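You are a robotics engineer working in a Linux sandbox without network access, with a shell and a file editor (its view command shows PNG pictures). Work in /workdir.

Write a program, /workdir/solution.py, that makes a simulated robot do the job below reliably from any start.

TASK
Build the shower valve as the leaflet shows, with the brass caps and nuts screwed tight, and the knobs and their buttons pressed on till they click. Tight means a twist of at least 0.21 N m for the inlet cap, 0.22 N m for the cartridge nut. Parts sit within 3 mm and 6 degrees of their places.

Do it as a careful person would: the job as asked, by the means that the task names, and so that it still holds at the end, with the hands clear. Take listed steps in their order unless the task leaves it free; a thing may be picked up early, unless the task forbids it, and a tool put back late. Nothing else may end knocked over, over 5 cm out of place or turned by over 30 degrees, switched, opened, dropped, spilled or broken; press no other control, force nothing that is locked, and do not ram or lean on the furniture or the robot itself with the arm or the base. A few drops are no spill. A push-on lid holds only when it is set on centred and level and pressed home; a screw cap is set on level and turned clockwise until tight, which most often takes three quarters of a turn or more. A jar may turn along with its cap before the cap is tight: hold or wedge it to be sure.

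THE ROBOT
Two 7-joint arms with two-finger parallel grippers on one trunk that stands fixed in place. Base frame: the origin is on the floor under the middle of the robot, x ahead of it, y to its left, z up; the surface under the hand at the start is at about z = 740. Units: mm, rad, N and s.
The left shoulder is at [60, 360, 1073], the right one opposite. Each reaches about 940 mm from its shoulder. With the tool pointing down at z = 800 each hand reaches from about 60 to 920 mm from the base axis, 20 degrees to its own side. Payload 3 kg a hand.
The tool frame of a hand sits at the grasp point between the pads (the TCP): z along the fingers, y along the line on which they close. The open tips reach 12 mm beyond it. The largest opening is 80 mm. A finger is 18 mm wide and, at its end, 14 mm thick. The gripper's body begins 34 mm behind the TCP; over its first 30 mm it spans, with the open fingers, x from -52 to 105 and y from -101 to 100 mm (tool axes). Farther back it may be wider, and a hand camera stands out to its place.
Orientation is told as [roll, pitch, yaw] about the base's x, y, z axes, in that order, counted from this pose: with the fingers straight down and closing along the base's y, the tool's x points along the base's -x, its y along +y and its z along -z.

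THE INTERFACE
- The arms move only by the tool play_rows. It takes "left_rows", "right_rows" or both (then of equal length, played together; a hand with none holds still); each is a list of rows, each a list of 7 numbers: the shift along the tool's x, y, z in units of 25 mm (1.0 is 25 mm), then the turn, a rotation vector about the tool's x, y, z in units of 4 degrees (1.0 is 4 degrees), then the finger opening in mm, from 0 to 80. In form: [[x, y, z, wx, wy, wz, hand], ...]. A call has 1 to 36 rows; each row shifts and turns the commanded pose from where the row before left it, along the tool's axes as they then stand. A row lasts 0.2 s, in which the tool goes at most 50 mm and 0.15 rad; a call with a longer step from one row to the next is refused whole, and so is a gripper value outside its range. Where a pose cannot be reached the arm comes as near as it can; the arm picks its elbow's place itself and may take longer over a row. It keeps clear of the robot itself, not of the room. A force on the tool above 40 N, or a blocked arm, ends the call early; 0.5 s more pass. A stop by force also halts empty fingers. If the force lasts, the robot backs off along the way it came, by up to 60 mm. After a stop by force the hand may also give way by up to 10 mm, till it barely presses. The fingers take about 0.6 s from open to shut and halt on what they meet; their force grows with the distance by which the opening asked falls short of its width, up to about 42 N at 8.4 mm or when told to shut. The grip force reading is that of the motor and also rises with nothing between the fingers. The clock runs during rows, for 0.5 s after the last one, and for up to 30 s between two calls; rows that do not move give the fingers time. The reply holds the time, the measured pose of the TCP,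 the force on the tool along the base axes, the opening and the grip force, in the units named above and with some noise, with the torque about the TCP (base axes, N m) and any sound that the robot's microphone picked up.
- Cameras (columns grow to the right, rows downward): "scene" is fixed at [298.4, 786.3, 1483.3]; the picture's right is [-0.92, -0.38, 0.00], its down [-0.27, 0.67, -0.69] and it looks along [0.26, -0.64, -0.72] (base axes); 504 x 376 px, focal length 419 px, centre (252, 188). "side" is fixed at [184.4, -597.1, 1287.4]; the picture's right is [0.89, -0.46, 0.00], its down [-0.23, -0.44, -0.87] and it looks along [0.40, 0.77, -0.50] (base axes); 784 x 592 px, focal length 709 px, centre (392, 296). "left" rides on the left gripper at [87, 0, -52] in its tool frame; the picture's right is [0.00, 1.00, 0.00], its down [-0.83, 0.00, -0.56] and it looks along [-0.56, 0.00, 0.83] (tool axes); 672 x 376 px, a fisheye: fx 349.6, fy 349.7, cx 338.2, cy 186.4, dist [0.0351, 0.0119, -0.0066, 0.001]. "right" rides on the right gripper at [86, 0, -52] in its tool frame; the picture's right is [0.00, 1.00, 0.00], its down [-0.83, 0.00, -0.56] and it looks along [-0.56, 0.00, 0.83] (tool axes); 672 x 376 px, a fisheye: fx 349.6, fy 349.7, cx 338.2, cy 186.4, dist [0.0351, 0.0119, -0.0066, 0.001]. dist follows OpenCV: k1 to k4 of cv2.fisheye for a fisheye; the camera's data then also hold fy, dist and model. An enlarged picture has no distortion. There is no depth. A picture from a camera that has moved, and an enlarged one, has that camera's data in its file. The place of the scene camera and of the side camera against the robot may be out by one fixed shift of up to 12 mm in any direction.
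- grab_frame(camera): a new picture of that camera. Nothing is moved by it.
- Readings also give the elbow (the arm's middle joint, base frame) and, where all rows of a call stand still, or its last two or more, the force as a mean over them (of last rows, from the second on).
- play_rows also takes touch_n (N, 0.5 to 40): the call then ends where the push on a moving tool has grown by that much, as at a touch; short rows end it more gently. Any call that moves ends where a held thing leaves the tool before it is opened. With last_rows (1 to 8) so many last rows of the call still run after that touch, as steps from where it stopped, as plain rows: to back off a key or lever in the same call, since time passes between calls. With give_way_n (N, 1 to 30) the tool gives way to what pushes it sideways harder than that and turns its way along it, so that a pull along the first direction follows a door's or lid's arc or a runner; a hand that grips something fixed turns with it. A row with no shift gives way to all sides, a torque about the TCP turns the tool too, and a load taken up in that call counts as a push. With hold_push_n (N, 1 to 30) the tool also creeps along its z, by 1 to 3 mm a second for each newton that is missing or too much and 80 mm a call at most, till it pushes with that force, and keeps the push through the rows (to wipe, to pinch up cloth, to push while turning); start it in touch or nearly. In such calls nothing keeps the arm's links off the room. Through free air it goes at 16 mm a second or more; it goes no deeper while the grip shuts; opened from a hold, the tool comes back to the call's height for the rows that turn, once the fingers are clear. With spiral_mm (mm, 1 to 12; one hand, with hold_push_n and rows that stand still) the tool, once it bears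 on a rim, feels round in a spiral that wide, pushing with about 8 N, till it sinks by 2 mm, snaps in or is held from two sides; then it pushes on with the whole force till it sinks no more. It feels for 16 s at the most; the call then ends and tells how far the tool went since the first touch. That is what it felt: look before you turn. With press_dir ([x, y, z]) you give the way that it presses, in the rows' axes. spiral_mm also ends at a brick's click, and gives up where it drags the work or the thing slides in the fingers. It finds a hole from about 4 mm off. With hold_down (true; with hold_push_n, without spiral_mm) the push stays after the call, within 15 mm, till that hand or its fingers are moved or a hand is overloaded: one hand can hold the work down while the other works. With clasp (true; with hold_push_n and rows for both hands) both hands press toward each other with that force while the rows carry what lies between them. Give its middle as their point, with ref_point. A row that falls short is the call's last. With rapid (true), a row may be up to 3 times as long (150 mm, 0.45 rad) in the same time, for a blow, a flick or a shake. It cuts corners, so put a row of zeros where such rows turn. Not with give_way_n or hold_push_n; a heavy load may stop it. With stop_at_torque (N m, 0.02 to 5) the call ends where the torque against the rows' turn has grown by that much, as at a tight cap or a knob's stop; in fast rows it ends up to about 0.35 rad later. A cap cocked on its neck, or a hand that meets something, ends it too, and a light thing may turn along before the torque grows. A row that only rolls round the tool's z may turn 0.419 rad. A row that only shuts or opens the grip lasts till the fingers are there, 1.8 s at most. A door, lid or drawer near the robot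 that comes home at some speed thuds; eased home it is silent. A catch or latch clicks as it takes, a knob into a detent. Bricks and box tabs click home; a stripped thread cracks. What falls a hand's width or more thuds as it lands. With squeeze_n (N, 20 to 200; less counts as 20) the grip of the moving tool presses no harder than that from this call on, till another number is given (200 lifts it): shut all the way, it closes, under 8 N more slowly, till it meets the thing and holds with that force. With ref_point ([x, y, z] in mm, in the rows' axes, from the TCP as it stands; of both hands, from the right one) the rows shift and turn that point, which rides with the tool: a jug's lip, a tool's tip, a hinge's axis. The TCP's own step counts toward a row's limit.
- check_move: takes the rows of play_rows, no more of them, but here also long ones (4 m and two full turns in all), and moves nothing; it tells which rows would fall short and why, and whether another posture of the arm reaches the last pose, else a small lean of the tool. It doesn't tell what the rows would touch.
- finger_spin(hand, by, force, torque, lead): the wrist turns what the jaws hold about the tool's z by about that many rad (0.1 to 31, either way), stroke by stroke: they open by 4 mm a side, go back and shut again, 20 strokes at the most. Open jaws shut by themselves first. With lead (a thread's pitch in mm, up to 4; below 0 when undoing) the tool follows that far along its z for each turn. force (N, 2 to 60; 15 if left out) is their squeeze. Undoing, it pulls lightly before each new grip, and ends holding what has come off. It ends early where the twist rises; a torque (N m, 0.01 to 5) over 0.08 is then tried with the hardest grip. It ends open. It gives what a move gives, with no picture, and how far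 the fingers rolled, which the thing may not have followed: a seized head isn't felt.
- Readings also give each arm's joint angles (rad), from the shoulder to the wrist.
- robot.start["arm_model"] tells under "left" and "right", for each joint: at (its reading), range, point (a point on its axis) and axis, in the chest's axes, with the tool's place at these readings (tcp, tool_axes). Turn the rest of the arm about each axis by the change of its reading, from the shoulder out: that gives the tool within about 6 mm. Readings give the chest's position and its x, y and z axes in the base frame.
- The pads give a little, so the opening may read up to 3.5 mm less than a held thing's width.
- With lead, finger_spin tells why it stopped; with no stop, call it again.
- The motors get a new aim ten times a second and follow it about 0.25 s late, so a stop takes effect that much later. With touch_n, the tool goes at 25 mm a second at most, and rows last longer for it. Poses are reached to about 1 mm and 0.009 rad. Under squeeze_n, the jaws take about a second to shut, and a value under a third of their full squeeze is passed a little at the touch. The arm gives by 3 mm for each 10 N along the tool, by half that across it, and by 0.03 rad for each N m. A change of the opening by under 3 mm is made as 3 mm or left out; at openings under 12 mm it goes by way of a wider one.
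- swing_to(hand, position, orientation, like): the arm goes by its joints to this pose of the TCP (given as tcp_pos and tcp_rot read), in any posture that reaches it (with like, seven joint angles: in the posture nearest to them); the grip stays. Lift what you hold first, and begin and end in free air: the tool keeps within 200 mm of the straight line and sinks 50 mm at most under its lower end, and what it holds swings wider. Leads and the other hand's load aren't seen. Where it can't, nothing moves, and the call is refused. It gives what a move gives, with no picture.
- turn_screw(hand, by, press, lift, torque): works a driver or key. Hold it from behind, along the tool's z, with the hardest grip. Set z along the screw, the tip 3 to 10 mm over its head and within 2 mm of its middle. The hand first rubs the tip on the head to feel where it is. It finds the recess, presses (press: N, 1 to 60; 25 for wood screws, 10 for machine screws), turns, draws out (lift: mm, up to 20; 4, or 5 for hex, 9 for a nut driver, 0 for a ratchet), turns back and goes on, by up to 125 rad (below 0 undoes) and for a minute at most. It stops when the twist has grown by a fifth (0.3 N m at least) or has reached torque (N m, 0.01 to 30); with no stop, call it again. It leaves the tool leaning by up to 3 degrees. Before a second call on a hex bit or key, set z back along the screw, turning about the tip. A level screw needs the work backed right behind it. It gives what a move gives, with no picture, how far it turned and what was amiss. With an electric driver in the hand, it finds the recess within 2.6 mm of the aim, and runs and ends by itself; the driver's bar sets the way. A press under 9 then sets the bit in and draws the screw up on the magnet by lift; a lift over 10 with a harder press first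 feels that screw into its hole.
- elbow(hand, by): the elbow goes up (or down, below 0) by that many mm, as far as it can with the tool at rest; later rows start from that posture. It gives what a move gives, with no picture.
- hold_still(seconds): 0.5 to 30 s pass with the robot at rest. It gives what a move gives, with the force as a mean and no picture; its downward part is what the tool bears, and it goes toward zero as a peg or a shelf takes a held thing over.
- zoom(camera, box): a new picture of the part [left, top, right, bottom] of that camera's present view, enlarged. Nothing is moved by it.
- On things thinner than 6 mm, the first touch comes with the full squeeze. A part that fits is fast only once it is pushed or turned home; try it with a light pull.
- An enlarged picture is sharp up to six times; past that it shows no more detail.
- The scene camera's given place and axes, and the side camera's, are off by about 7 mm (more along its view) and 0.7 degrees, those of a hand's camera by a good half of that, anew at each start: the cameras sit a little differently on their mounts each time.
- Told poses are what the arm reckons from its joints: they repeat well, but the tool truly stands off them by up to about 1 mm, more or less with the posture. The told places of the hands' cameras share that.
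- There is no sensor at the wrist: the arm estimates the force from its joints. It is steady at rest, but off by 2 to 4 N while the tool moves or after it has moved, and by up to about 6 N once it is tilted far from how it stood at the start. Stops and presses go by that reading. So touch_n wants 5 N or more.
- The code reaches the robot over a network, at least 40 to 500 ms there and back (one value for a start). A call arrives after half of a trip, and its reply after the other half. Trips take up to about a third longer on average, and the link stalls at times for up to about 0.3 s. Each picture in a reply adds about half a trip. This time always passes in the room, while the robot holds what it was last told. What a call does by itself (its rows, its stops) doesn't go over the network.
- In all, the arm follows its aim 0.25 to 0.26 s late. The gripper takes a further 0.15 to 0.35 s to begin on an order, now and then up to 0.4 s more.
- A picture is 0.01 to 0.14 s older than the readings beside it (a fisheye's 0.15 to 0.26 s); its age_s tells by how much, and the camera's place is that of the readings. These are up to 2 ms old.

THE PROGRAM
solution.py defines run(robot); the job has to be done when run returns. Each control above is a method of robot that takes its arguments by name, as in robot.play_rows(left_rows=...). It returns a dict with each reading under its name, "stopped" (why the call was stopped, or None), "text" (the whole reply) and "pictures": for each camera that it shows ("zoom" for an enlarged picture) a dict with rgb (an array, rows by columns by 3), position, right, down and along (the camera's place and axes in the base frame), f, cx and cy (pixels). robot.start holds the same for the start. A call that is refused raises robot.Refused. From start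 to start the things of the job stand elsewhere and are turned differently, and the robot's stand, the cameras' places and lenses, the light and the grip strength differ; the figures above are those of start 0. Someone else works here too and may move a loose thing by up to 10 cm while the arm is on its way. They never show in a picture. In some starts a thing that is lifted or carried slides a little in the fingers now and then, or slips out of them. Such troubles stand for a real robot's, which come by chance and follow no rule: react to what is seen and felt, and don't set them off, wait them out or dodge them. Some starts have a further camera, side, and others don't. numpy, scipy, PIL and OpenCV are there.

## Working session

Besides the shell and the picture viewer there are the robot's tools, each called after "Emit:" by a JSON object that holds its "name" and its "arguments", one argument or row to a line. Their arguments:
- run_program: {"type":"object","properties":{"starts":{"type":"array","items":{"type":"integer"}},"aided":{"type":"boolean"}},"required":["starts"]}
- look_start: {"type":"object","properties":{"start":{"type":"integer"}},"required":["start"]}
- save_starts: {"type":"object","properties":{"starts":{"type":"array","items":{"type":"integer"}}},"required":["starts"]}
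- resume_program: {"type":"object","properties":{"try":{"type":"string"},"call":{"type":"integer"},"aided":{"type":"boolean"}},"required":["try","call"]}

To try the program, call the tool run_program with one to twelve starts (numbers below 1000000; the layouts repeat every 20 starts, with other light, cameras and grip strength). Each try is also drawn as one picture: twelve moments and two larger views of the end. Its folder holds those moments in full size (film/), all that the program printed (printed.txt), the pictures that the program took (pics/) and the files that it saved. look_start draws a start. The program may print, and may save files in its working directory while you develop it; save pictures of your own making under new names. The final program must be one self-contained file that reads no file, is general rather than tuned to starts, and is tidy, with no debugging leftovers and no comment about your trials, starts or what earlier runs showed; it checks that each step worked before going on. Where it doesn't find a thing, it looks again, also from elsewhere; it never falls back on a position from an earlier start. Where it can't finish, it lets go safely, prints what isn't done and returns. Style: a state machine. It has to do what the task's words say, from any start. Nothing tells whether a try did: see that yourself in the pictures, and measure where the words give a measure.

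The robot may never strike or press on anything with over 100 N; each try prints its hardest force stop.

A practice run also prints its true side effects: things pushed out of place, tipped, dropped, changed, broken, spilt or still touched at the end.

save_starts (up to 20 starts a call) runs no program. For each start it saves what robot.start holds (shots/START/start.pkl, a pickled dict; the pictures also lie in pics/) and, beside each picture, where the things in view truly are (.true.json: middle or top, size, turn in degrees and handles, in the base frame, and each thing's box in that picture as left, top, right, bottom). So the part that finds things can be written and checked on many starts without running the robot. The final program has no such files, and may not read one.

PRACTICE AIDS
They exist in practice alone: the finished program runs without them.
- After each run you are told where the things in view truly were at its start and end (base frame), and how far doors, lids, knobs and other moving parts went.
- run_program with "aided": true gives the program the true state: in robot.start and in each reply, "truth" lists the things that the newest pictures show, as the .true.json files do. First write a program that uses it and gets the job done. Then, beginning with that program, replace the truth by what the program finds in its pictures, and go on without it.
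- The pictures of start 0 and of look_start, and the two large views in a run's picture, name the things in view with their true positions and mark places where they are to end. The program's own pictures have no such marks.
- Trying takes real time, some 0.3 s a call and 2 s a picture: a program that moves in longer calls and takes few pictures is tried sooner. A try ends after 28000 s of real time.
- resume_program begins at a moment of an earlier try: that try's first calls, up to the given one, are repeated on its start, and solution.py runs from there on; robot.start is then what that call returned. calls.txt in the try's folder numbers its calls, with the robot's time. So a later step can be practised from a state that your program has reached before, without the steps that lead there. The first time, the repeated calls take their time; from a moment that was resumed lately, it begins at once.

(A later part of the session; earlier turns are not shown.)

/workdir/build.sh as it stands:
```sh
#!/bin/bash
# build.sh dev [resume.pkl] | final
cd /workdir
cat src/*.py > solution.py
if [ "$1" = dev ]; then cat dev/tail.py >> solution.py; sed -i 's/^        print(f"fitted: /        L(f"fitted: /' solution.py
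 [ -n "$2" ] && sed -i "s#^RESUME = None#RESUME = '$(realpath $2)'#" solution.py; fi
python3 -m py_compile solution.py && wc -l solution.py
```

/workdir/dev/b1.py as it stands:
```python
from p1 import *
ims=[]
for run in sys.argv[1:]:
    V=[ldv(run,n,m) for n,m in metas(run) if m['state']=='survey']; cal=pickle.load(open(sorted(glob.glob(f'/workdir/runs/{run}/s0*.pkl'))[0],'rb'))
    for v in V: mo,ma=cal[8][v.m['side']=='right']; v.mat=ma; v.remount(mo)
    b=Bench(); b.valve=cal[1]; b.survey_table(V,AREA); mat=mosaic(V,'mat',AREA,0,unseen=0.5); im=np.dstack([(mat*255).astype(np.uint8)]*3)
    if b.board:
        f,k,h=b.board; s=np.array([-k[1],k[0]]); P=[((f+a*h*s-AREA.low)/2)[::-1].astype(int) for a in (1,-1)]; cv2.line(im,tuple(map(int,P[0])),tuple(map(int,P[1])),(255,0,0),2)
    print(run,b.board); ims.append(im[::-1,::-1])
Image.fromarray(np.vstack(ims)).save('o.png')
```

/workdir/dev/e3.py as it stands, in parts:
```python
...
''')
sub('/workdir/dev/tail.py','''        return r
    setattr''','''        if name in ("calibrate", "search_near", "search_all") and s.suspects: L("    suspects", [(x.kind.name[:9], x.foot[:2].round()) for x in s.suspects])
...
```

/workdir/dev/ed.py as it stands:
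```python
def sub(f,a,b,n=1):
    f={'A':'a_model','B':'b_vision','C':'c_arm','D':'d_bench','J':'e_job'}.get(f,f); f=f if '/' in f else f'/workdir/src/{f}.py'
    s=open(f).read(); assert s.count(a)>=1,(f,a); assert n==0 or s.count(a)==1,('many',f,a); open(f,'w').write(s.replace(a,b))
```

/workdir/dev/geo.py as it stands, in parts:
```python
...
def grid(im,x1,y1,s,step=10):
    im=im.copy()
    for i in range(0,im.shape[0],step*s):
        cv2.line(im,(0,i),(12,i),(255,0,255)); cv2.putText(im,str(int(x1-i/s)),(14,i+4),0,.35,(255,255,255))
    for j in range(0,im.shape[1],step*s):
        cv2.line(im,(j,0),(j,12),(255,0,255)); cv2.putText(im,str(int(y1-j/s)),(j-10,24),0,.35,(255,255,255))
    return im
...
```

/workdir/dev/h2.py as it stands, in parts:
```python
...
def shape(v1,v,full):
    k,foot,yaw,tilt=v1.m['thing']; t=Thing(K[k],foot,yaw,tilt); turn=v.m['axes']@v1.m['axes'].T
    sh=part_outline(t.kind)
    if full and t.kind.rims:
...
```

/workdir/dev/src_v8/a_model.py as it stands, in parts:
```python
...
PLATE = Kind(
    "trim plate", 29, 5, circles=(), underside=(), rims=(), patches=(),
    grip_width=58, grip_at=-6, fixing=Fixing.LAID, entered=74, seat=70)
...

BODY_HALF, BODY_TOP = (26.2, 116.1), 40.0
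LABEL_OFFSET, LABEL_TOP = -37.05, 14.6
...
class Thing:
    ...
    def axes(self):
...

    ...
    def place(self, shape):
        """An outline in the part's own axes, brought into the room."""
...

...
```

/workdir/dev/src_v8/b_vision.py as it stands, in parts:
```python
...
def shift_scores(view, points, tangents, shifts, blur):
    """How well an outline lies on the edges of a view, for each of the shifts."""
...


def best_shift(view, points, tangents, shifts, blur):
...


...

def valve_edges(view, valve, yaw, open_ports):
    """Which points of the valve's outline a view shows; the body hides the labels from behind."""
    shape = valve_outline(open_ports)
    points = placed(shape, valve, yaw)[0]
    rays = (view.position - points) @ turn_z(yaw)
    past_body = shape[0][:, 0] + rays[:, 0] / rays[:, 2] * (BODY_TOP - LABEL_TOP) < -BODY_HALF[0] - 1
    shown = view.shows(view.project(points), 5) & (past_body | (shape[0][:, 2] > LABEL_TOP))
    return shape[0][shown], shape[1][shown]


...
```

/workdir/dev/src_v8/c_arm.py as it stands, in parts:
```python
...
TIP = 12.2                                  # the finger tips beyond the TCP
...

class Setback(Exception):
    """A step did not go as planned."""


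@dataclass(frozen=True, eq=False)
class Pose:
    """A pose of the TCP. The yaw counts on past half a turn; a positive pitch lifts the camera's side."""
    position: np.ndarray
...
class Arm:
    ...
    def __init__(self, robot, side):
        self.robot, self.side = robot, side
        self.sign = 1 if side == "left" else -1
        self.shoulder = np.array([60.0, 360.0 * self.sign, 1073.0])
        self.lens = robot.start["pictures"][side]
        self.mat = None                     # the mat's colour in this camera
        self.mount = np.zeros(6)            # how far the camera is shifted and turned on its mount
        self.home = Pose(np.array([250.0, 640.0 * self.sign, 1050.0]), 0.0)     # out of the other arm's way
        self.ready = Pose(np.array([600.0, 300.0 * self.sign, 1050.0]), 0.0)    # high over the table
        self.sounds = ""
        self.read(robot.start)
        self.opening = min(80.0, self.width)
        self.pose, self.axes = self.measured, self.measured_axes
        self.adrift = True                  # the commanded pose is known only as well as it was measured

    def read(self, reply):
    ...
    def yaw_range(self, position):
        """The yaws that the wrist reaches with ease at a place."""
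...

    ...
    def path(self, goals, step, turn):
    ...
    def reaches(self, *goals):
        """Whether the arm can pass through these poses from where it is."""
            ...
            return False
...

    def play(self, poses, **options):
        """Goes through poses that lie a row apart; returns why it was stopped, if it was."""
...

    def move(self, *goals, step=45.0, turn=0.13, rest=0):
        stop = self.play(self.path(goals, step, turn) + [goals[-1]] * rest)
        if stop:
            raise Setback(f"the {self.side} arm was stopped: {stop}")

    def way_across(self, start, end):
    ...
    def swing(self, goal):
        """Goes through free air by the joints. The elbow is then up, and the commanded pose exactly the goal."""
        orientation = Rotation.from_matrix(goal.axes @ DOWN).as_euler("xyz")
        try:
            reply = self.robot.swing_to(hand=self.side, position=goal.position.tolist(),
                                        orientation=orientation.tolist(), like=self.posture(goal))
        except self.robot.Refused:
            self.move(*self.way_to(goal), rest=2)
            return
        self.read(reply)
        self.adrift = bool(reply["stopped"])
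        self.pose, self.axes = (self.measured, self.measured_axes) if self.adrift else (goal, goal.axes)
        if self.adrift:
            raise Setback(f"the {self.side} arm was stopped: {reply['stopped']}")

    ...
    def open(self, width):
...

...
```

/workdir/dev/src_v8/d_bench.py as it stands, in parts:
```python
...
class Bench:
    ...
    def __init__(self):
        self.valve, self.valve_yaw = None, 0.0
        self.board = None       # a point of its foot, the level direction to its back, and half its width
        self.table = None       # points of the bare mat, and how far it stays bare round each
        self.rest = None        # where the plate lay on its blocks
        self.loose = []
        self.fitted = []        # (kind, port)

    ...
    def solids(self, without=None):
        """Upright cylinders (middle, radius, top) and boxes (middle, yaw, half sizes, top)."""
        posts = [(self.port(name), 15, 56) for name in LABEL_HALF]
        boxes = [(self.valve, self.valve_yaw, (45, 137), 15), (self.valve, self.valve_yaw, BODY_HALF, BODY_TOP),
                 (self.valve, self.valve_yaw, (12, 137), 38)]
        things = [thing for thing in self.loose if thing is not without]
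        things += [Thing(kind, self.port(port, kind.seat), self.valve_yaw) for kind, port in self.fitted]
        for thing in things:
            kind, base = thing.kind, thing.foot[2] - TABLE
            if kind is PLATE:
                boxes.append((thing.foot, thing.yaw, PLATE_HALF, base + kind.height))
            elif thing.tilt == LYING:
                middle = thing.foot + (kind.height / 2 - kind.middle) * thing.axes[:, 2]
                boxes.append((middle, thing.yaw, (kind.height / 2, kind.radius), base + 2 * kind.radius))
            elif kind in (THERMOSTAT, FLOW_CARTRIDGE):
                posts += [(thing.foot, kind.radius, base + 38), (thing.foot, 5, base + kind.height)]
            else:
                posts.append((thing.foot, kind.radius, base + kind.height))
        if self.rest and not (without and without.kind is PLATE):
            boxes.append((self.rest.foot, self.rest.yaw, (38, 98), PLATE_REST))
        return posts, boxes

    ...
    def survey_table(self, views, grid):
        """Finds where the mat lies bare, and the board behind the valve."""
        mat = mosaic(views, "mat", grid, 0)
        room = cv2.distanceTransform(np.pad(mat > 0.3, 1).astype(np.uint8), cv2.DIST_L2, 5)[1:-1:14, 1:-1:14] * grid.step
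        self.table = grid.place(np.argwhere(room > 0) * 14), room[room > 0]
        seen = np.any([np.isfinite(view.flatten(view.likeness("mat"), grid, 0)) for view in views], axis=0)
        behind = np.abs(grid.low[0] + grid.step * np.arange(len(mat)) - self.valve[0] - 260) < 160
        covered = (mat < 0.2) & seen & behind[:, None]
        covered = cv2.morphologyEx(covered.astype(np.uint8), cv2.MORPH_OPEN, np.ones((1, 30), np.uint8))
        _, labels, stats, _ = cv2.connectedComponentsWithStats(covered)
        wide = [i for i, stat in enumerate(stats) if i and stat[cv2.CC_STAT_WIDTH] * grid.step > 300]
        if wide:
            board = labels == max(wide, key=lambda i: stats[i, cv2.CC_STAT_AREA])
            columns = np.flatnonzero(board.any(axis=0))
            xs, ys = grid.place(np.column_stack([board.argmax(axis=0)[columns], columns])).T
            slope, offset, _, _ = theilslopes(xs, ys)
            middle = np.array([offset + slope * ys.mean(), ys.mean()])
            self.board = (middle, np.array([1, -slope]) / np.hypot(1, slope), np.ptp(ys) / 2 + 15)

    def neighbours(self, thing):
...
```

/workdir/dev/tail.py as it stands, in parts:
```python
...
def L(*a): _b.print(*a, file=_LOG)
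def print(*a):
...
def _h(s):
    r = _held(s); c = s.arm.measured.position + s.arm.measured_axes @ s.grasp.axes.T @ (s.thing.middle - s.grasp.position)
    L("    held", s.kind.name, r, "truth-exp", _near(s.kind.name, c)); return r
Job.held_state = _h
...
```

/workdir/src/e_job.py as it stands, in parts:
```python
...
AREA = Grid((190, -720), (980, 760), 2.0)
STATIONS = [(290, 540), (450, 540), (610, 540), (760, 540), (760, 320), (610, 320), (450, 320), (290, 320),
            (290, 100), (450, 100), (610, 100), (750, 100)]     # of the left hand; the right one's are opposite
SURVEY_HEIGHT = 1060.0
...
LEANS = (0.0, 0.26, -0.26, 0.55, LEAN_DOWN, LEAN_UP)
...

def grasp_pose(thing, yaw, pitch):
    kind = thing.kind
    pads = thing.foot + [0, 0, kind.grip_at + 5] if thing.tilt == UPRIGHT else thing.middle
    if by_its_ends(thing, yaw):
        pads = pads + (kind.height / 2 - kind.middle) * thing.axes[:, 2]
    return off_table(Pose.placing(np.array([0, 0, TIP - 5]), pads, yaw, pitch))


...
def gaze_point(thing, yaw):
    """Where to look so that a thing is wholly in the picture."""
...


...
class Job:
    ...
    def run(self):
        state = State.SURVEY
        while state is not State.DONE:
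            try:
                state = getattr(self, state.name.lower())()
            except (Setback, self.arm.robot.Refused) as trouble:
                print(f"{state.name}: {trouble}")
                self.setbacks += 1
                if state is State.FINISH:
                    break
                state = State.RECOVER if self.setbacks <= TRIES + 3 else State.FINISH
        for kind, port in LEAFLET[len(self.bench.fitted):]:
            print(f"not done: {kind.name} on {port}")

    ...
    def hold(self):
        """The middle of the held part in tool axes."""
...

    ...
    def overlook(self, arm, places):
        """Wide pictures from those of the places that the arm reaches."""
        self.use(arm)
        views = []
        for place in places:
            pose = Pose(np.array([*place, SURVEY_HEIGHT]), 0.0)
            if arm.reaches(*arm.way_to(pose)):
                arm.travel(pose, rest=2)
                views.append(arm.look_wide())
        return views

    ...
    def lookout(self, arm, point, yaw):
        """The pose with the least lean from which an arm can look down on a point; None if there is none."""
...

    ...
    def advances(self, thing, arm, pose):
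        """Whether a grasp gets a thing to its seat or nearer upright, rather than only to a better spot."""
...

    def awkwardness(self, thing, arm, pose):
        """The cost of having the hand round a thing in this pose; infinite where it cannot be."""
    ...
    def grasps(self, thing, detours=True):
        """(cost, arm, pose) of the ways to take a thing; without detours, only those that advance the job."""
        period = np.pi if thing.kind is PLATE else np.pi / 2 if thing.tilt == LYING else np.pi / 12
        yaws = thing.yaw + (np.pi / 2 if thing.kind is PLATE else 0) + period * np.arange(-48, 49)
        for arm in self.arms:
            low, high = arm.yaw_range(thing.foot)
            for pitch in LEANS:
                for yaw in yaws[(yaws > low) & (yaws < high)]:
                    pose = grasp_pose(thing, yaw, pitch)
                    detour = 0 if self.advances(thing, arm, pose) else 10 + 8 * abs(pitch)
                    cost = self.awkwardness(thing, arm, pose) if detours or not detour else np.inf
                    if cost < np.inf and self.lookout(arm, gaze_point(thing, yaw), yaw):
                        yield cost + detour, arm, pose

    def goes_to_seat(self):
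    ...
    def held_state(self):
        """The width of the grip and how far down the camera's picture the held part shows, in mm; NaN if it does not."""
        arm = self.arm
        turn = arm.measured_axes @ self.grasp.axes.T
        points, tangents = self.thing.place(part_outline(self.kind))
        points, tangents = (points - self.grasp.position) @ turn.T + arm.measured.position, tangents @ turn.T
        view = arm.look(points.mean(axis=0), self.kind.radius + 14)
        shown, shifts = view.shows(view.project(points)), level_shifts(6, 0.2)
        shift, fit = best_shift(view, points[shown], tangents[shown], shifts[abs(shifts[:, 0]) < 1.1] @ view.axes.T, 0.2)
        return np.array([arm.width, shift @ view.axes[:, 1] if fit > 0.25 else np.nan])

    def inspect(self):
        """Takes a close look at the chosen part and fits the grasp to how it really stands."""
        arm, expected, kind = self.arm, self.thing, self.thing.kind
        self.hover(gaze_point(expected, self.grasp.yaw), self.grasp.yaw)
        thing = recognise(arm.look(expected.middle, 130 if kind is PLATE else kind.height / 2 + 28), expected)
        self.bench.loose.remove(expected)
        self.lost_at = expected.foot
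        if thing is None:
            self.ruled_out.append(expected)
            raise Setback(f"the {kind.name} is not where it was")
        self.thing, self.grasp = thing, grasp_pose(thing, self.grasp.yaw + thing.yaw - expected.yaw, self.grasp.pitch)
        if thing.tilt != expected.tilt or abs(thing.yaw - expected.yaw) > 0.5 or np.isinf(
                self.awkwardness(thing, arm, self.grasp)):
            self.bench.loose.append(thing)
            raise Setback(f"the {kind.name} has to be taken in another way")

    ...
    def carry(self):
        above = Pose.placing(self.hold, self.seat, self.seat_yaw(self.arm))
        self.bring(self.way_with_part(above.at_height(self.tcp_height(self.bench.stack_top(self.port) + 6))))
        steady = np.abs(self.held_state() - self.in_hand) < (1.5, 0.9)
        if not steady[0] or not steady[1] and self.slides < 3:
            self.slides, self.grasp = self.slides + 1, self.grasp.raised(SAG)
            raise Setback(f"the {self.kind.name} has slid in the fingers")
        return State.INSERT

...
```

```bash
cd /workdir; python3 - <<'E'
import re,glob,numpy as np
Y=[]
for f in glob.glob('runs/04[789]_*/log.txt')+glob.glob('runs/050_*/log.txt'):
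    for m in re.finditer(r'(?:play_|swing) ([lr]) .*? p=\[([-\d.]+), ([-\d.]+), ([-\d.]+)\]',open(f).read()):
        Y.append((float(m[3])*(1 if m[1]=='r' else -1),float(m[2]),float(m[4]),f[5:16]))
Y.sort(reverse=True); print(Y[:3], [Y[i] for i in (20,50,100,200)])
E
cd dev; python3 - <<'E'
from ed import sub
sub('D','''        covered = (mat < 0.2) & seen & behind[:, None]
        covered = cv2.morphologyEx(covered.astype(np.uint8), cv2.MORPH_OPEN, np.ones((1, 30), np.uint8))
        _, labels, stats, _ = cv2.connectedComponentsWithStats(covered)
        wide = [i for i, stat in enumerate(stats) if i and stat[cv2.CC_STAT_WIDTH] * grid.step > 300]
        if wide:
            board = labels == max(wide, key=lambda i: stats[i, cv2.CC_STAT_AREA])
            columns = np.flatnonzero(board.any(axis=0))
            xs, ys = grid.place(np.column_stack([board.argmax(axis=0)[columns], columns])).T
            slope, offset, _, _ = theilslopes(xs, ys)
            middle = np.array([offset + slope * ys.mean(), ys.mean()])
            self.board = (middle, np.array([1, -slope]) / np.hypot(1, slope), np.ptp(ys) / 2 + 15)
''','''        self.board = find_board(((mat < 0.2) & seen & behind[:, None]).astype(np.uint8), grid)
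''')
sub('B','''def valve_edges(''','''def find_board(covered, grid):
    """The straight front edge of the largest wide patch of covered cells: its middle, normal and half length."""
    _, labels, stats, _ = cv2.connectedComponentsWithStats(cv2.erode(covered, np.ones((1, 31), np.uint8)))
    wide = [i for i, stat in enumerate(stats) if i and stat[cv2.CC_STAT_WIDTH] * grid.step > 240]
    if not wide:
        return None
    core = labels == max(wide, key=lambda i: stats[i, cv2.CC_STAT_AREA])
    board = cv2.dilate(core.astype(np.uint8), np.ones((21, 31), np.uint8)) & covered
    columns = np.flatnonzero(board.any(axis=0))
    xs, ys = grid.place(np.column_stack([board.argmax(axis=0)[columns], columns])).T
    slope = theilslopes(xs, ys)[0]
    offset = np.median(xs - slope * ys)
    ys = ys[xs < offset + slope * ys + 6]
    middle = (ys.min() + ys.max()) / 2
    return np.array([offset + slope * middle, middle]), np.array([1, -slope]) / np.hypot(1, slope), np.ptp(ys) / 2 + 10


def valve_edges(''')
sub('D','(self.valve, self.valve_yaw, (45, 137), 15)','(self.valve, self.valve_yaw, BASE_HALF, LABEL_TOP)')
sub('A','BODY_HALF, BODY_TOP = (26.2, 116.1), 40.0','BASE_HALF, BODY_HALF, BODY_TOP = (50.0, 140.0), (26.2, 116.1), 40.0')
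sub('D',"# a point of its foot, the level","# the middle of its foot, the level")
# parking
sub('C','''Pose(np.array([250.0, 640.0 * self.sign, 1050.0]), 0.0)     # out of the other arm's way''','''Pose(np.array([400.0, 520.0 * self.sign, 1050.0]), 0.0)     # out of the other arm's way''')
sub('C','''class Setback(Exception):
    """A step did not go as planned."""
''','''class Setback(Exception):
    """A step did not go as planned."""


class Collision(Setback):
    """An arm met something where there should have been free air."""
''')
sub('C','''    def move(self, *goals, step=45.0, turn=0.13, rest=0):
        stop = self.play(self.path(goals, step, turn) + [goals[-1]] * rest)
        if stop:
            raise Setback(f"the {self.side} arm was stopped: {stop}")
''','''    def trouble(self, stop):
        return (Collision if "force" in stop else Setback)(f"the {self.side} arm was stopped: {stop}")

    def move(self, *goals, step=45.0, turn=0.13, rest=0):
        stop = self.play(self.path(goals, step, turn) + [goals[-1]] * rest)
        if stop:
            raise self.trouble(stop)
''')
sub('C','''raise Setback(f"the {self.side} arm was stopped: {reply['stopped']}")''','raise self.trouble(reply["stopped"])')
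sub('C','''            raise Setback(f"the {self.side} arm was stopped: {stop}")
        if stop or''','''            raise self.trouble(stop)
        if stop or''')
sub('C','''                raise Setback(f"the {self.side} arm was stopped: {stop}")''','''                raise self.trouble(stop)''')
sub('J','''                self.setbacks += 1
                if state''','''                self.setbacks += 5 if isinstance(trouble, Collision) else 1
                if state''')
sub('J','''        """Wide pictures from those of the places that the arm reaches."""''','''        """Wide pictures from those of the places that the arm reaches; it keeps out of the room beside the robot."""''')
sub('J','''        for place in places:
            pose = Pose(np.array([*place, SURVEY_HEIGHT]), 0.0)''','''        for x, y in places:
            pose = Pose(np.array([x, np.clip(y, -x - 150, x + 150), SURVEY_HEIGHT]), 0.0)''')
sub('J','[(290, 540), (450','[(310, 460), (450')
sub('J','(450, 320), (290, 320),','(450, 320), (290, 290),')
# plate
sub('J','''def grasp_pose(thing, yaw, pitch):
    kind = thing.kind
''','''def grasp_pose(thing, yaw, pitch, aside=0.0):
    """The hand round a thing; the plate may be taken aside from its middle."""
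    kind = thing.kind
''')
sub('J','np.array([0, 0, TIP - 5]), pads, yaw, pitch))','np.array([-aside, 0, TIP - 5]), pads, yaw, pitch))')
sub('J','''        for arm in self.arms:
            low, high = arm.yaw_range(thing.foot)
            for pitch in LEANS:
                for yaw in yaws[(yaws > low) & (yaws < high)]:
                    pose = grasp_pose(thing, yaw, pitch)
                    detour = 0 if self.advances(thing, arm, pose) else 10 + 8 * abs(pitch)
                    cost = self.awkwardness(thing, arm, pose) if detours or not detour else np.inf
                    if cost < np.inf and self.lookout(arm, gaze_point(thing, yaw), yaw):
                        yield cost + detour, arm, pose
''','''        holds = list(product([0.0], (0, 25, -25, 50, -50)) if thing.kind is PLATE else product(LEANS, [0]))
        for arm in self.arms:
            low, high = arm.yaw_range(thing.foot)
            for (pitch, aside), yaw in product(holds, yaws[(yaws > low) & (yaws < high)]):
                pose = grasp_pose(thing, yaw, pitch, aside)
                detour = 0 if self.advances(thing, arm, pose) else 10 + 8 * abs(pitch)
                cost = self.awkwardness(thing, arm, pose) if detours or not detour else np.inf
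                if cost < np.inf and self.lookout(arm, gaze_point(thing, yaw), yaw):
                    yield cost + detour + abs(aside) / 5, arm, pose
''')
sub('J','''        self.thing, self.grasp = thing, grasp_pose(thing, self.grasp.yaw + thing.yaw - expected.yaw, self.grasp.pitch)
''','''        aside = -self.hold[0] if kind is PLATE else 0.0
        self.thing, self.grasp = thing, grasp_pose(thing, self.grasp.yaw + thing.yaw - expected.yaw, self.grasp.pitch, aside)
''')
# slides
sub('J','''"""The width of the grip and how far down the camera's picture the held part shows, in mm; NaN if it does not."""''','''"""The width of the grip, and how well the held part fits the picture at each 0.2 mm of a shift down it."""''')
sub('J','''        shift, fit = best_shift(view, points[shown], tangents[shown], shifts[abs(shifts[:, 0]) < 1.1] @ view.axes.T, 0.2)
        return np.array([arm.width, shift @ view.axes[:, 1] if fit > 0.25 else np.nan])
''','''        fits = shift_scores(view, points[shown], tangents[shown], shifts[abs(shifts[:, 0]) < 1.1] @ view.axes.T, 0.2)
        return arm.width, fits.reshape(-1, 11).max(axis=1)
''')
sub('J','''        steady = np.abs(self.held_state() - self.in_hand) < (1.5, 0.9)
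        if not steady[0] or not steady[1] and self.slides < 3:
''','''        (width, fits), (first_width, first_fits) = self.held_state(), self.in_hand
        steady = abs(fits.argmax() - first_fits.argmax()) < 5 or np.corrcoef(fits, first_fits)[0, 1] > 0.7
        if abs(width - first_width) > 1.5 or not steady and self.slides < 3:
''')
sub('/workdir/dev/tail.py','L("    held", s.kind.name, r, ','L("    held", s.kind.name, np.array([r[0], r[1].argmax() * 0.2 - 6, r[1].max()]), ')
E
timeout 500 python3 b1.py 047_start61 050_start74 049_start72 049_start69 048_start64 050_start76 047_start63 049_start71; python3 -c "
from PIL import Image
import numpy as np
a=np.array(Image.open('o.png')); h=a.shape[0]//8
T=[a[i*h:i*h+200,150:600] for i in range(8)]
Image.fromarray(np.vstack([np.hstack(T[:4]),np.hstack(T[4:])])).save('o.png')"
```

```text
[(369.2, 357.6, 897.0, '048_start65'), (368.9, 357.6, 896.8, '048_start65'), (365.2, 357.2, 827.0, '048_start65')] [(314.6, 387.6, 771.2, '049_start70'), (280.3, 399.8, 902.7, '050_start77'), (244.8, 346.3, 754.2, '047_start61'), (189.3, 480.6, 922.8, '050_start77')]
047_start61 (array([738.42,  83.  ]), array([0.97, 0.23]), np.float64(213.0))
050_start74 (array([834.38, -83.  ]), array([0.97, 0.26]), np.float64(211.0))
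049_start72 (array([698.76,  13.  ]), array([ 1.  , -0.04]), np.float64(219.0))
049_start69 (array([823.06, -80.  ]), array([ 0.99, -0.13]), np.float64(216.0))
048_start64 (array([663.16,  15.  ]), array([ 1.  , -0.01]), np.float64(219.0))
050_start76 (array([872.,  48.]), array([ 1., -0.]), np.float64(218.0))
047_start63 (array([790.26, 141.  ]), array([ 0.99, -0.12]), np.float64(217.0))
049_start71 (array([ 800.52, -158.  ]), array([ 1.  , -0.02]), np.float64(218.0))
```

View /workdir/dev/o.png

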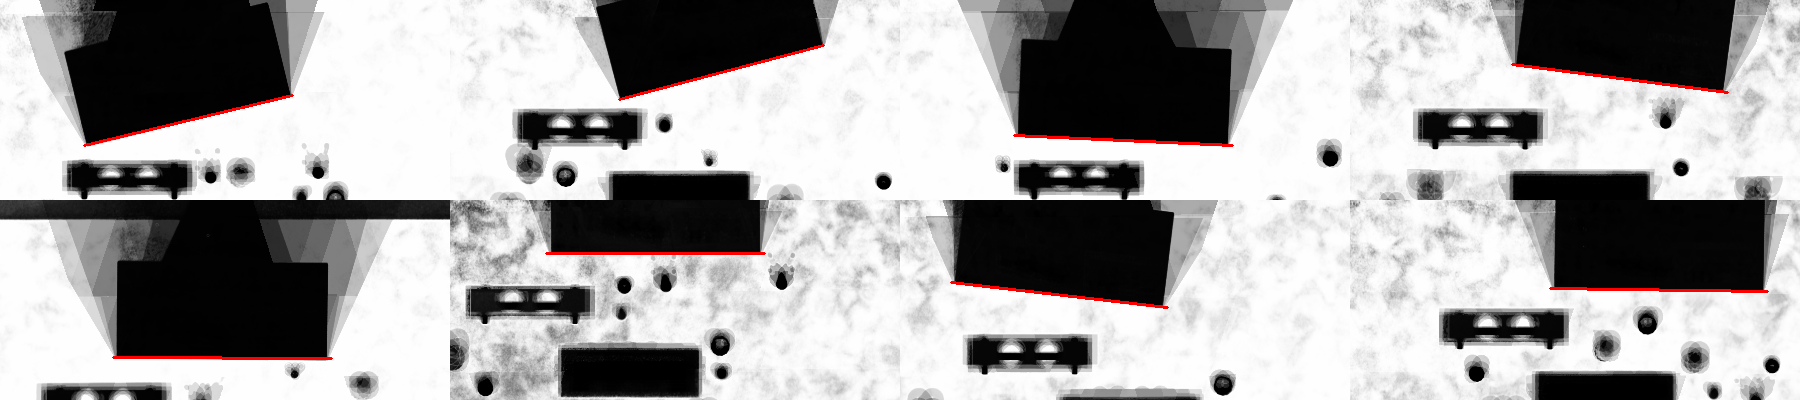

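```bash
cd /workdir/dev; python3 - <<'E'
from ed import sub
sub('B','''    middle = (ys.min() + ys.max()) / 2
    return np.array([offset + slope * middle, middle]), np.array([1, -slope]) / np.hypot(1, slope), np.ptp(ys) / 2 + 10
''','''    middle, length = (ys.min() + ys.max()) / 2, np.hypot(1, slope)
    return np.array([offset + slope * middle, middle]), np.array([1, -slope]) / length, length * np.ptp(ys) / 2 + 10
''')
sub('C','[400.0, 520.0 * self.sign, 1050.0]), 0.0)     # out of the other arm\'s way','[450.0, 600.0 * self.sign, 1050.0]), 0.0)     # out of the other arm\'s way')
sub('C','''"""How far, in mm, these poses leave the arm from folded or straight, the wrist from its ends and the trunk."""''','''"""How far, in mm, these poses leave the joints from their ends and the hand from the trunk and the parked arm."""''')
sub('C','''            if abs(pose.pitch) > 0.3:
                margins.append(pose.position[0] - 207 * pose.axes[0, 2] - 225)
''','''            back = pose.position - 207 * pose.axes[:, 2]
            margins += [390 + self.sign * pose.position[1], 390 + self.sign * back[1]]
            if abs(pose.pitch) > 0.3:
                margins.append(back[0] - 225)
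''')
E
cat exp.sh; cat x6.py | head -30; cd ..; ./build.sh dev
```

```text
#!/bin/bash
# exp.sh file : src + dev logging + an experiment that defines go(job)
cd /workdir; ./build.sh dev $2 >/dev/null; cat $1 >> solution.py; sed -i 's/^    job.run()$/    go(job)/' solution.py; python3 -m py_compile solution.py

def overview(s):
    a = s.arm; a.opening = 80.0
    s.hover(s.bench.port(s.port, 160) + [0, 55 * a.sign, 0], s.bench.valve_yaw - a.sign * np.pi / 2)
    return a.look_wide()

def go(job):
    """The whole job, but the hand lets go of parts on the move."""
    import random
    rnd = random.Random(int(sum(_P.job.arm.robot.start["right_tcp_pos"]) * 10) + SEED); count = {}; carry = Job.carry; sight = Job.sight; back = {}
    def sighting(s):
        n = len(s.bench.fitted)
        if n not in back: overview(s); back[n] = (s.arm, _P.n)
        return sight(s)
    def dropping_carry(s):
        n = len(s.bench.fitted)
        if count.get(n, 0) >= REPEAT or n not in STEPS: return carry(s)
        count[n] = count.get(n, 0) + 1; a = s.arm
        def dropping(*goals, step, turn, rest):
            poses = a.path(goals, step, turn); N = len(poses)
            k = max(2, N - 1 - rnd.randint(1, 6)) if rnd.random() < 0.7 else rnd.randint(2, max(2, N - 8))
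            if N > 33: a.play(poses[:N - 33]); poses = poses[N - 33:]; k = max(0, k - (N - 33))
            rows = a.rows; w = a.width + 9
            a.rows = lambda p: [r[:6] + [w if i >= k else 0.0] for i, r in enumerate(rows(p))]
            try: a.play((poses + [poses[-1]] * 3)[:k + 3])
            finally: del a.rows
            a.open(w); a.play([a.pose.raised(40)]); a.shut(); at = poses[k]; a.robot.hold_still(seconds=4)
            _P.drop = f"{s.kind.name[:14]:14} {s.port:4} row {len(poses) - k}/{N} at {((at.position - s.seat) @ turn_z(s.bench.valve_yaw))[:2].round()} foot {at.position[2] - s.tcp_height(0):.0f}"
            _P.drop_at = at.position; s.setbacks = 0; raise Setback("practice drop")
        a.move = dropping
1876 solution.py
```

Emit:
{"name": "run_program", "arguments": {
  "starts": [94,98,85,92],
  "aided": false
}}

```text
start 94: the program ran to its end; ended at 1445 s after 863 calls; force stops 0; side effects: none; picture: runs/052_start94/film.png
truly, at the start (base frame, mm): check valve middle [491.0, 230.0, 750.0], turned 42.0 degrees; gauze strainer middle [430.0, 214.0, 747.0], turned -38.0 degrees; check valve middle [654.0, -59.0, 750.0], turned -66.0 degrees; gauze strainer middle [528.0, -310.0, 747.0], turned 145.0 degrees; thermostat cartridge middle [450.0, -289.0, 772.0], turned -152.0 degrees; chrome sleeve middle [636.0, 301.0, 760.0], turned 18.0 degrees; flow cartridge middle [427.0, 346.0, 772.0], turned -165.0 degrees; chrome sleeve middle [545.0, -212.0, 760.0], turned -73.0 degrees; trim plate middle [715.0, 200.0, 754.0], turned -90.0 degrees; stop ring middle [614.0, -408.0, 745.0], turned 92.0 degrees; inlet cap middle [510.0, 171.0, 753.0], turned -8.0 degrees; inlet cap middle [451.0, -148.0, 753.0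], turned 164.0 degrees; cartridge nut middle [625.0, 228.0, 748.0], turned 104.0 degrees; black knob middle [550.0, 342.0, 753.0], turned 168.0 degrees; red knob button middle [724.0, 30.0, 748.0], turned 152.0 degrees; cartridge nut middle [525.0, -371.0, 748.0], turned 158.0 degrees
truly, at the end (base frame, mm): check valve middle [580.0, 98.0, 790.0], turned 42.0 degrees; gauze strainer middle [580.0, 99.0, 799.0], turned -41.0 degrees; check valve middle [580.0, -98.0, 790.0], turned 24.0 degrees; gauze strainer middle [581.0, -98.0, 799.0], turned 112.0 degrees; thermostat cartridge middle [580.0, 36.0, 804.0], turned -143.0 degrees; chrome sleeve middle [581.0, -36.0, 800.0], turned 94.0 degrees; flow cartridge middle [581.0, -36.0, 804.0], turned -160.0 degrees; chrome sleeve middle [581.0, 36.0, 800.0], turned -72.0 degrees; trim plate middle [581.0, 0.0, 813.0], turned -90.0 degrees; stop ring middle [580.0, 36.0, 825.0], turned 92.0 degrees; inlet cap middle [580.0, 98.0, 796.0], turned 85.0 degrees; inlet cap middle [580.0, -98.0, 796.0], turned -77.0 degrees; cartridge nut middle [580.0, 36.0, 794.0], turned 113.0 degrees; black knob middle [580.0, 36.0, 834.0], turned 168.0 degrees; red knob button middle [580.0, 36.0, 848.0], turned -164.0 degrees; cartridge nut middle [580.0, -36.0, 794.0], turned -139.0 degrees
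[154] fitted: check valve on HOT
[179] fitted: check valve on COLD
[201] fitted: gauze strainer on HOT
[222] fitted: gauze strainer on COLD
[286] fitted: inlet cap on HOT
[301] PICK: the fingers did not find the inlet cap
[397] fitted: inlet cap on COLD
[426] fitted: thermostat cartridge on TEMP
[459] fitted: flow cartridge on FLOW
[520] fitted: cartridge nut on TEMP
[536] CARRY: the right arm was stopped: stopped in row 17 (right hand): the held thing left the tool; the commanded pose is now the measured one
[561] CARRY: the right arm was stopped: stopped in row 4 (right hand): the held thing left the tool; the commanded pose is now the measured one
[652] fitted: cartridge nut on FLOW
[673] fitted: chrome sleeve on TEMP
[684] PICK: the chrome sleeve has to be taken in another way
[702] fitted: chrome sleeve on FLOW
[723] fitted: trim plate on MIDDLE
[752] fitted: stop ring on TEMP
[781] fitted: black knob on TEMP
[808] fitted: chrome knob on FLOW
[834] fitted: red knob button on TEMP
[861] fitted: blue knob button on FLOW
fitted 18 calls 863 clock 1445.3

start 98: the program ran to its end; ended at 1494 s after 865 calls; force stops 0; side effects: none; picture: runs/052_start98/film.png
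truly, at the start (base frame, mm): check valve middle [491.0, 118.0, 750.0], turned -140.0 degrees; gauze strainer middle [621.0, 387.0, 747.0], turned 21.0 degrees; check valve middle [620.0, -223.0, 750.0], turned 93.0 degrees; gauze strainer middle [669.0, -292.0, 747.0], turned 22.0 degrees; thermostat cartridge middle [523.0, -71.0, 772.0], turned -151.0 degrees; chrome sleeve middle [573.0, 176.0, 760.0], turned 6.0 degrees; flow cartridge middle [525.0, 70.0, 772.0], turned 80.0 degrees; chrome sleeve middle [790.0, -206.0, 760.0], turned 114.0 degrees; trim plate middle [765.0, 150.0, 754.0], turned -90.0 degrees; stop ring middle [671.0, -230.0, 745.0], turned 128.0 degrees; inlet cap middle [840.0, 146.0, 753.0], turned -114.0 degrees; inlet cap middle [804.0, -107.0, 753.0], turned -84.0 degrees; cartridge nut middle [518.0, 7.0, 748.0], turned -92.0 degrees; black knob middle [567.0, 306.0, 753.0], turned -99.0 degrees; red knob button middle [581.0, -327.0, 748.0], turned 92.0 degrees; cartridge nut middle [785.0, -34.0, 748.0], turned -133.0 degrees
truly, at the end (base frame, mm): check valve middle [631.0, -148.0, 790.0], turned 146.0 degrees; gauze strainer middle [631.0, -148.0, 799.0], turned 94.0 degrees; check valve middle [631.0, 48.0, 790.0], turned 63.0 degrees; gauze strainer middle [631.0, 48.0, 799.0], turned 19.0 degrees; thermostat cartridge middle [630.0, -14.0, 804.0], turned -154.0 degrees; chrome sleeve middle [630.0, -14.0, 800.0], turned 6.0 degrees; flow cartridge middle [630.0, -86.0, 804.0], turned 35.0 degrees; chrome sleeve middle [630.0, -86.0, 800.0], turned 175.0 degrees; trim plate middle [631.0, -49.0, 813.0], turned -90.0 degrees; stop ring middle [630.0, -14.0, 825.0], turned 143.0 degrees; inlet cap middle [630.0, 48.0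, 796.0], turned -101.0 degrees; inlet cap middle [630.0, -148.0, 796.0], turned -44.0 degrees; cartridge nut middle [630.0, -14.0, 794.0], turned -70.0 degrees; black knob middle [630.0, -14.0, 834.0], turned -99.0 degrees; red knob button middle [630.0, -14.0, 848.0], turned 93.0 degrees; cartridge nut middle [630.0, -86.0, 794.0], turned -98.0 degrees
[160] fitted: check valve on HOT
[184] fitted: check valve on COLD
[206] fitted: gauze strainer on HOT
[235] PICK: the fingers did not find the gauze strainer
[276] fitted: gauze strainer on COLD
[354] fitted: inlet cap on HOT
[430] fitted: inlet cap on COLD
[460] fitted: thermostat cartridge on TEMP
[489] fitted: flow cartridge on FLOW
[552] fitted: cartridge nut on TEMP
[629] fitted: cartridge nut on FLOW
[655] fitted: chrome sleeve on TEMP
[680] fitted: chrome sleeve on FLOW
[705] fitted: trim plate on MIDDLE
[742] fitted: stop ring on TEMP
[772] fitted: black knob on TEMP
[801] fitted: chrome knob on FLOW
[830] fitted: red knob button on TEMP
[863] fitted: blue knob button on FLOW
fitted 18 calls 865 clock 1493.5

start 85: the program ran to its end; ended at 1539 s after 754 calls; force stops 0; side effects: none; picture: runs/052_start85/film.png
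truly, at the start (base frame, mm): check valve middle [435.0, 124.0, 750.0], turned 13.0 degrees; gauze strainer middle [357.0, 367.0, 747.0], turned 126.0 degrees; check valve middle [374.0, 145.0, 750.0], turned -82.0 degrees; gauze strainer middle [437.0, 205.0, 747.0], turned 171.0 degrees; thermostat cartridge middle [505.0, -307.0, 772.0], turned 120.0 degrees; chrome sleeve middle [603.0, 594.0, 760.0], turned -134.0 degrees; flow cartridge middle [410.0, 410.0, 772.0], turned -122.0 degrees; chrome sleeve middle [502.0, -53.0, 760.0], turned 86.0 degrees; trim plate middle [665.0, 350.0, 754.0], turned -90.0 degrees; stop ring middle [681.0, 182.0, 745.0], turned -44.0 degrees; inlet cap middle [411.0, 304.0, 753.0], turned -171.0 degrees; inlet cap middle [491.0, -189.0, 753.0], turned 142.0 degrees; cartridge nut middle [607.0, 172.0, 748.0], turned 177.0 degrees; black knob middle [497.0, 559.0, 753.0], turned 166.0 degrees; red knob button middle [586.0, -135.0, 748.0], turned -132.0 degrees; cartridge nut middle [666.0, 18.0, 748.0], turned 72.0 degrees
truly, at the end (base frame, mm): check valve middle [530.0, 248.0, 790.0], turned 88.0 degrees; gauze strainer middle [531.0, 52.0, 799.0], turned 154.0 degrees; check valve middle [531.0, 52.0, 790.0], turned -32.0 degrees; gauze strainer middle [530.0, 248.0, 799.0], turned 96.0 degrees; thermostat cartridge middle [530.0, 186.0, 804.0], turned 122.0 degrees; chrome sleeve middle [530.0, 114.0, 800.0], turned -136.0 degrees; flow cartridge middle [530.0, 114.0, 804.0], turned -109.0 degrees; chrome sleeve middle [530.0, 185.0, 800.0], turned 71.0 degrees; trim plate middle [531.0, 150.0, 813.0], turned -90.0 degrees; stop ring middle [530.0, 186.0, 825.0], turned -44.0 degrees; inlet cap middle [530.0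, 248.0, 796.0], turned -140.0 degrees; inlet cap middle [530.0, 52.0, 796.0], turned -127.0 degrees; cartridge nut middle [530.0, 114.0, 794.0], turned 85.0 degrees; black knob middle [530.0, 186.0, 834.0], turned 166.0 degrees; red knob button middle [530.0, 186.0, 848.0], turned -132.0 degrees; cartridge nut middle [530.0, 186.0, 794.0], turned 91.0 degrees
[149] fitted: check valve on HOT
[160] PICK: the fingers did not find the check valve
[193] fitted: check valve on COLD
[214] fitted: gauze strainer on HOT
[252] fitted: gauze strainer on COLD
[316] fitted: inlet cap on HOT
[376] fitted: inlet cap on COLD
[407] fitted: thermostat cartridge on TEMP
[438] fitted: flow cartridge on FLOW
[498] fitted: cartridge nut on TEMP
[561] fitted: cartridge nut on FLOW
[582] fitted: chrome sleeve on TEMP
[603] fitted: chrome sleeve on FLOW
[624] fitted: trim plate on MIDDLE
[646] fitted: stop ring on TEMP
[672] fitted: black knob on TEMP
[700] fitted: chrome knob on FLOW
[726] fitted: red knob button on TEMP
[752] fitted: blue knob button on FLOW
fitted 18 calls 754 clock 1538.7

start 92: the program ran to its end; ended at 1487 s after 881 calls; force stops 0; side effects: none; picture: runs/052_start92/film.png
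truly, at the start (base frame, mm): check valve middle [643.0, 250.0, 750.0], turned 56.0 degrees; gauze strainer middle [537.0, 119.0, 747.0], turned 10.0 degrees; check valve middle [363.0, -25.0, 750.0], turned 93.0 degrees; gauze strainer middle [395.0, -156.0, 747.0], turned -88.0 degrees; thermostat cartridge middle [333.0, -70.0, 772.0], turned 64.0 degrees; chrome sleeve middle [368.0, 146.0, 760.0], turned -161.0 degrees; flow cartridge middle [332.0, 14.0, 772.0], turned 3.0 degrees; chrome sleeve middle [354.0, -295.0, 760.0], turned -59.0 degrees; trim plate middle [615.0, 100.0, 754.0], turned -90.0 degrees; stop ring middle [566.0, -295.0, 745.0], turned -83.0 degrees; inlet cap middle [391.0, 75.0, 753.0], turned -115.0 degrees; inlet cap middle [662.0, -403.0, 753.0], turned -110.0 degrees; cartridge nut middle [480.0, 108.0, 748.0], turned -133.0 degrees; black knob middle [373.0, 267.0, 753.0], turned -99.0 degrees; red knob button middle [475.0, -525.0, 748.0], turned 15.0 degrees; cartridge nut middle [567.0, -486.0, 748.0], turned -178.0 degrees
truly, at the end (base frame, mm): check valve middle [480.0, -2.0, 790.0], turned 39.0 degrees; gauze strainer middle [480.0, -2.0, 799.0], turned 13.0 degrees; check valve middle [480.0, -199.0, 790.0], turned 168.0 degrees; gauze strainer middle [481.0, -199.0, 799.0], turned 2.0 degrees; thermostat cartridge middle [480.0, -64.0, 804.0], turned 64.0 degrees; chrome sleeve middle [480.0, -64.0, 800.0], turned -161.0 degrees; flow cartridge middle [480.0, -136.0, 804.0], turned 10.0 degrees; chrome sleeve middle [480.0, -136.0, 800.0], turned -59.0 degrees; trim plate middle [480.0, -100.0, 813.0], turned -90.0 degrees; stop ring middle [480.0, -64.0, 825.0], turned -83.0 degrees; inlet cap middle [480.0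, -2.0, 796.0], turned 11.0 degrees; inlet cap middle [480.0, -198.0, 796.0], turned -77.0 degrees; cartridge nut middle [480.0, -64.0, 794.0], turned -134.0 degrees; black knob middle [480.0, -64.0, 834.0], turned -99.0 degrees; red knob button middle [480.0, -64.0, 848.0], turned 15.0 degrees; cartridge nut middle [480.0, -136.0, 794.0], turned -106.0 degrees
[154] fitted: check valve on HOT
[195] fitted: check valve on COLD
[206] PICK: the fingers did not find the gauze strainer
[238] fitted: gauze strainer on HOT
[262] fitted: gauze strainer on COLD
[335] fitted: inlet cap on HOT
[449] fitted: inlet cap on COLD
[477] fitted: thermostat cartridge on TEMP
[504] fitted: flow cartridge on FLOW
[594] fitted: cartridge nut on TEMP
[673] fitted: cartridge nut on FLOW
[694] fitted: chrome sleeve on TEMP
[719] fitted: chrome sleeve on FLOW
[740] fitted: trim plate on MIDDLE
[766] fitted: stop ring on TEMP
[792] fitted: black knob on TEMP
[818] fitted: chrome knob on FLOW
[848] fitted: red knob button on TEMP
[879] fitted: blue knob button on FLOW
fitted 18 calls 881 clock 1487.4
```

```bash
cd /workdir; cp -r src dev/src_v9; cat dev/p5.py; cat > dev/ends.py <<'E'
import sys,glob,json,numpy as np,pickle
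from PIL import Image, ImageDraw
T=[]
for r in sys.argv[1:]:
    im=Image.open(sorted(glob.glob(f'/workdir/runs/{r}/film/*.png'))[-1]).convert('RGB'); print(r,im.size)
    T.append(im.resize((520,int(520*im.height/im.width)),Image.LANCZOS)); ImageDraw.Draw(T[-1]).text((3,3),r,fill='yellow')
o=Image.new('RGB',(520*min(3,len(T)),392*((len(T)+2)//3)))
for i,t in enumerate(T): o.paste(t,(i%3*520,i//3*392))
o.save('/workdir/dev/o.png')
E
python3 dev/ends.py 052_start94 052_start98 052_start85
```

```text
from p1 import *
import random
class R:
    Refused=KeyError
    start=pickle.load(open(sorted(glob.glob('/workdir/shots/*/start.pkl'))[0],'rb'))
rnd=np.random.default_rng(int(sys.argv[1])); out=[]
F=sorted(glob.glob('/workdir/runs/04[57]*/s0*.pkl'))
for trial in range(int(sys.argv[2])):
    b,n=bench(F[rnd.integers(len(F))])
    if n>=18 or n==12 or b.table is None: continue
    j=Job(R); j.bench=b; k=j.kind; T=[t for t in b.loose if t.kind is k]
    if not T: continue
    b.loose=[t for t in b.loose if t not in T]; S=b.free_spots(b.valve,k.radius+15); S=S[np.linalg.norm(S-b.valve,axis=1)<400]
    t=Thing(k,S[rnd.integers(len(S))],rnd.uniform(-3,3),INVERTED if k.underside and rnd.random()<0.3 else LYING); p0=t.foot; tilt0=t.tilt; log=[]; t0=time.time()
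    for a in j.arms: a.reaches=lambda *g: True
    j.use=lambda a: setattr(j,'arm',a)
    for step in range(7):
        b.loose.append(t)
        if not j.plan_grasp([t],b.port(j.port)): log.append('NOGRASP'); break
        if j.goes_to_seat(): log.append('ok'); break
        b.loose.remove(t); a=j.arm; a.pose=j.grasp; a.width=20; o=next(j.places_aside(),None)
        if o is None: log.append('NOSPOT %s %.2f'%(a.side[0],j.grasp.pitch)); break
        log.append('%s p%.1f s%.1f>p%.1f s%.1f d%.0f'%(a.side[0],j.grasp.pitch,a.lean(j.grasp)[1],o[0].pitch,a.lean(o[0])[1],np.linalg.norm(o[1].foot-t.foot))); t=o[1]
    out.append((log[-1]=='ok',len(log)-1-(tilt0==INVERTED),time.time()-t0))
    if log[-1]!='ok' or out[-1][1]>2 or trial<12: print(k.name[:12],p0[:2],'%.1f'%tilt0,log,'%.1fs'%(time.time()-t0))
out=np.array(out); print(len(out),'ok',out[:,0].mean(),'steps',np.bincount(out[:,1].clip(0).astype(int)),'time',out[:,2].mean(),out[:,2].max())
052_start94 (640, 400)
052_start98 (640, 400)
052_start85 (640, 400)
```

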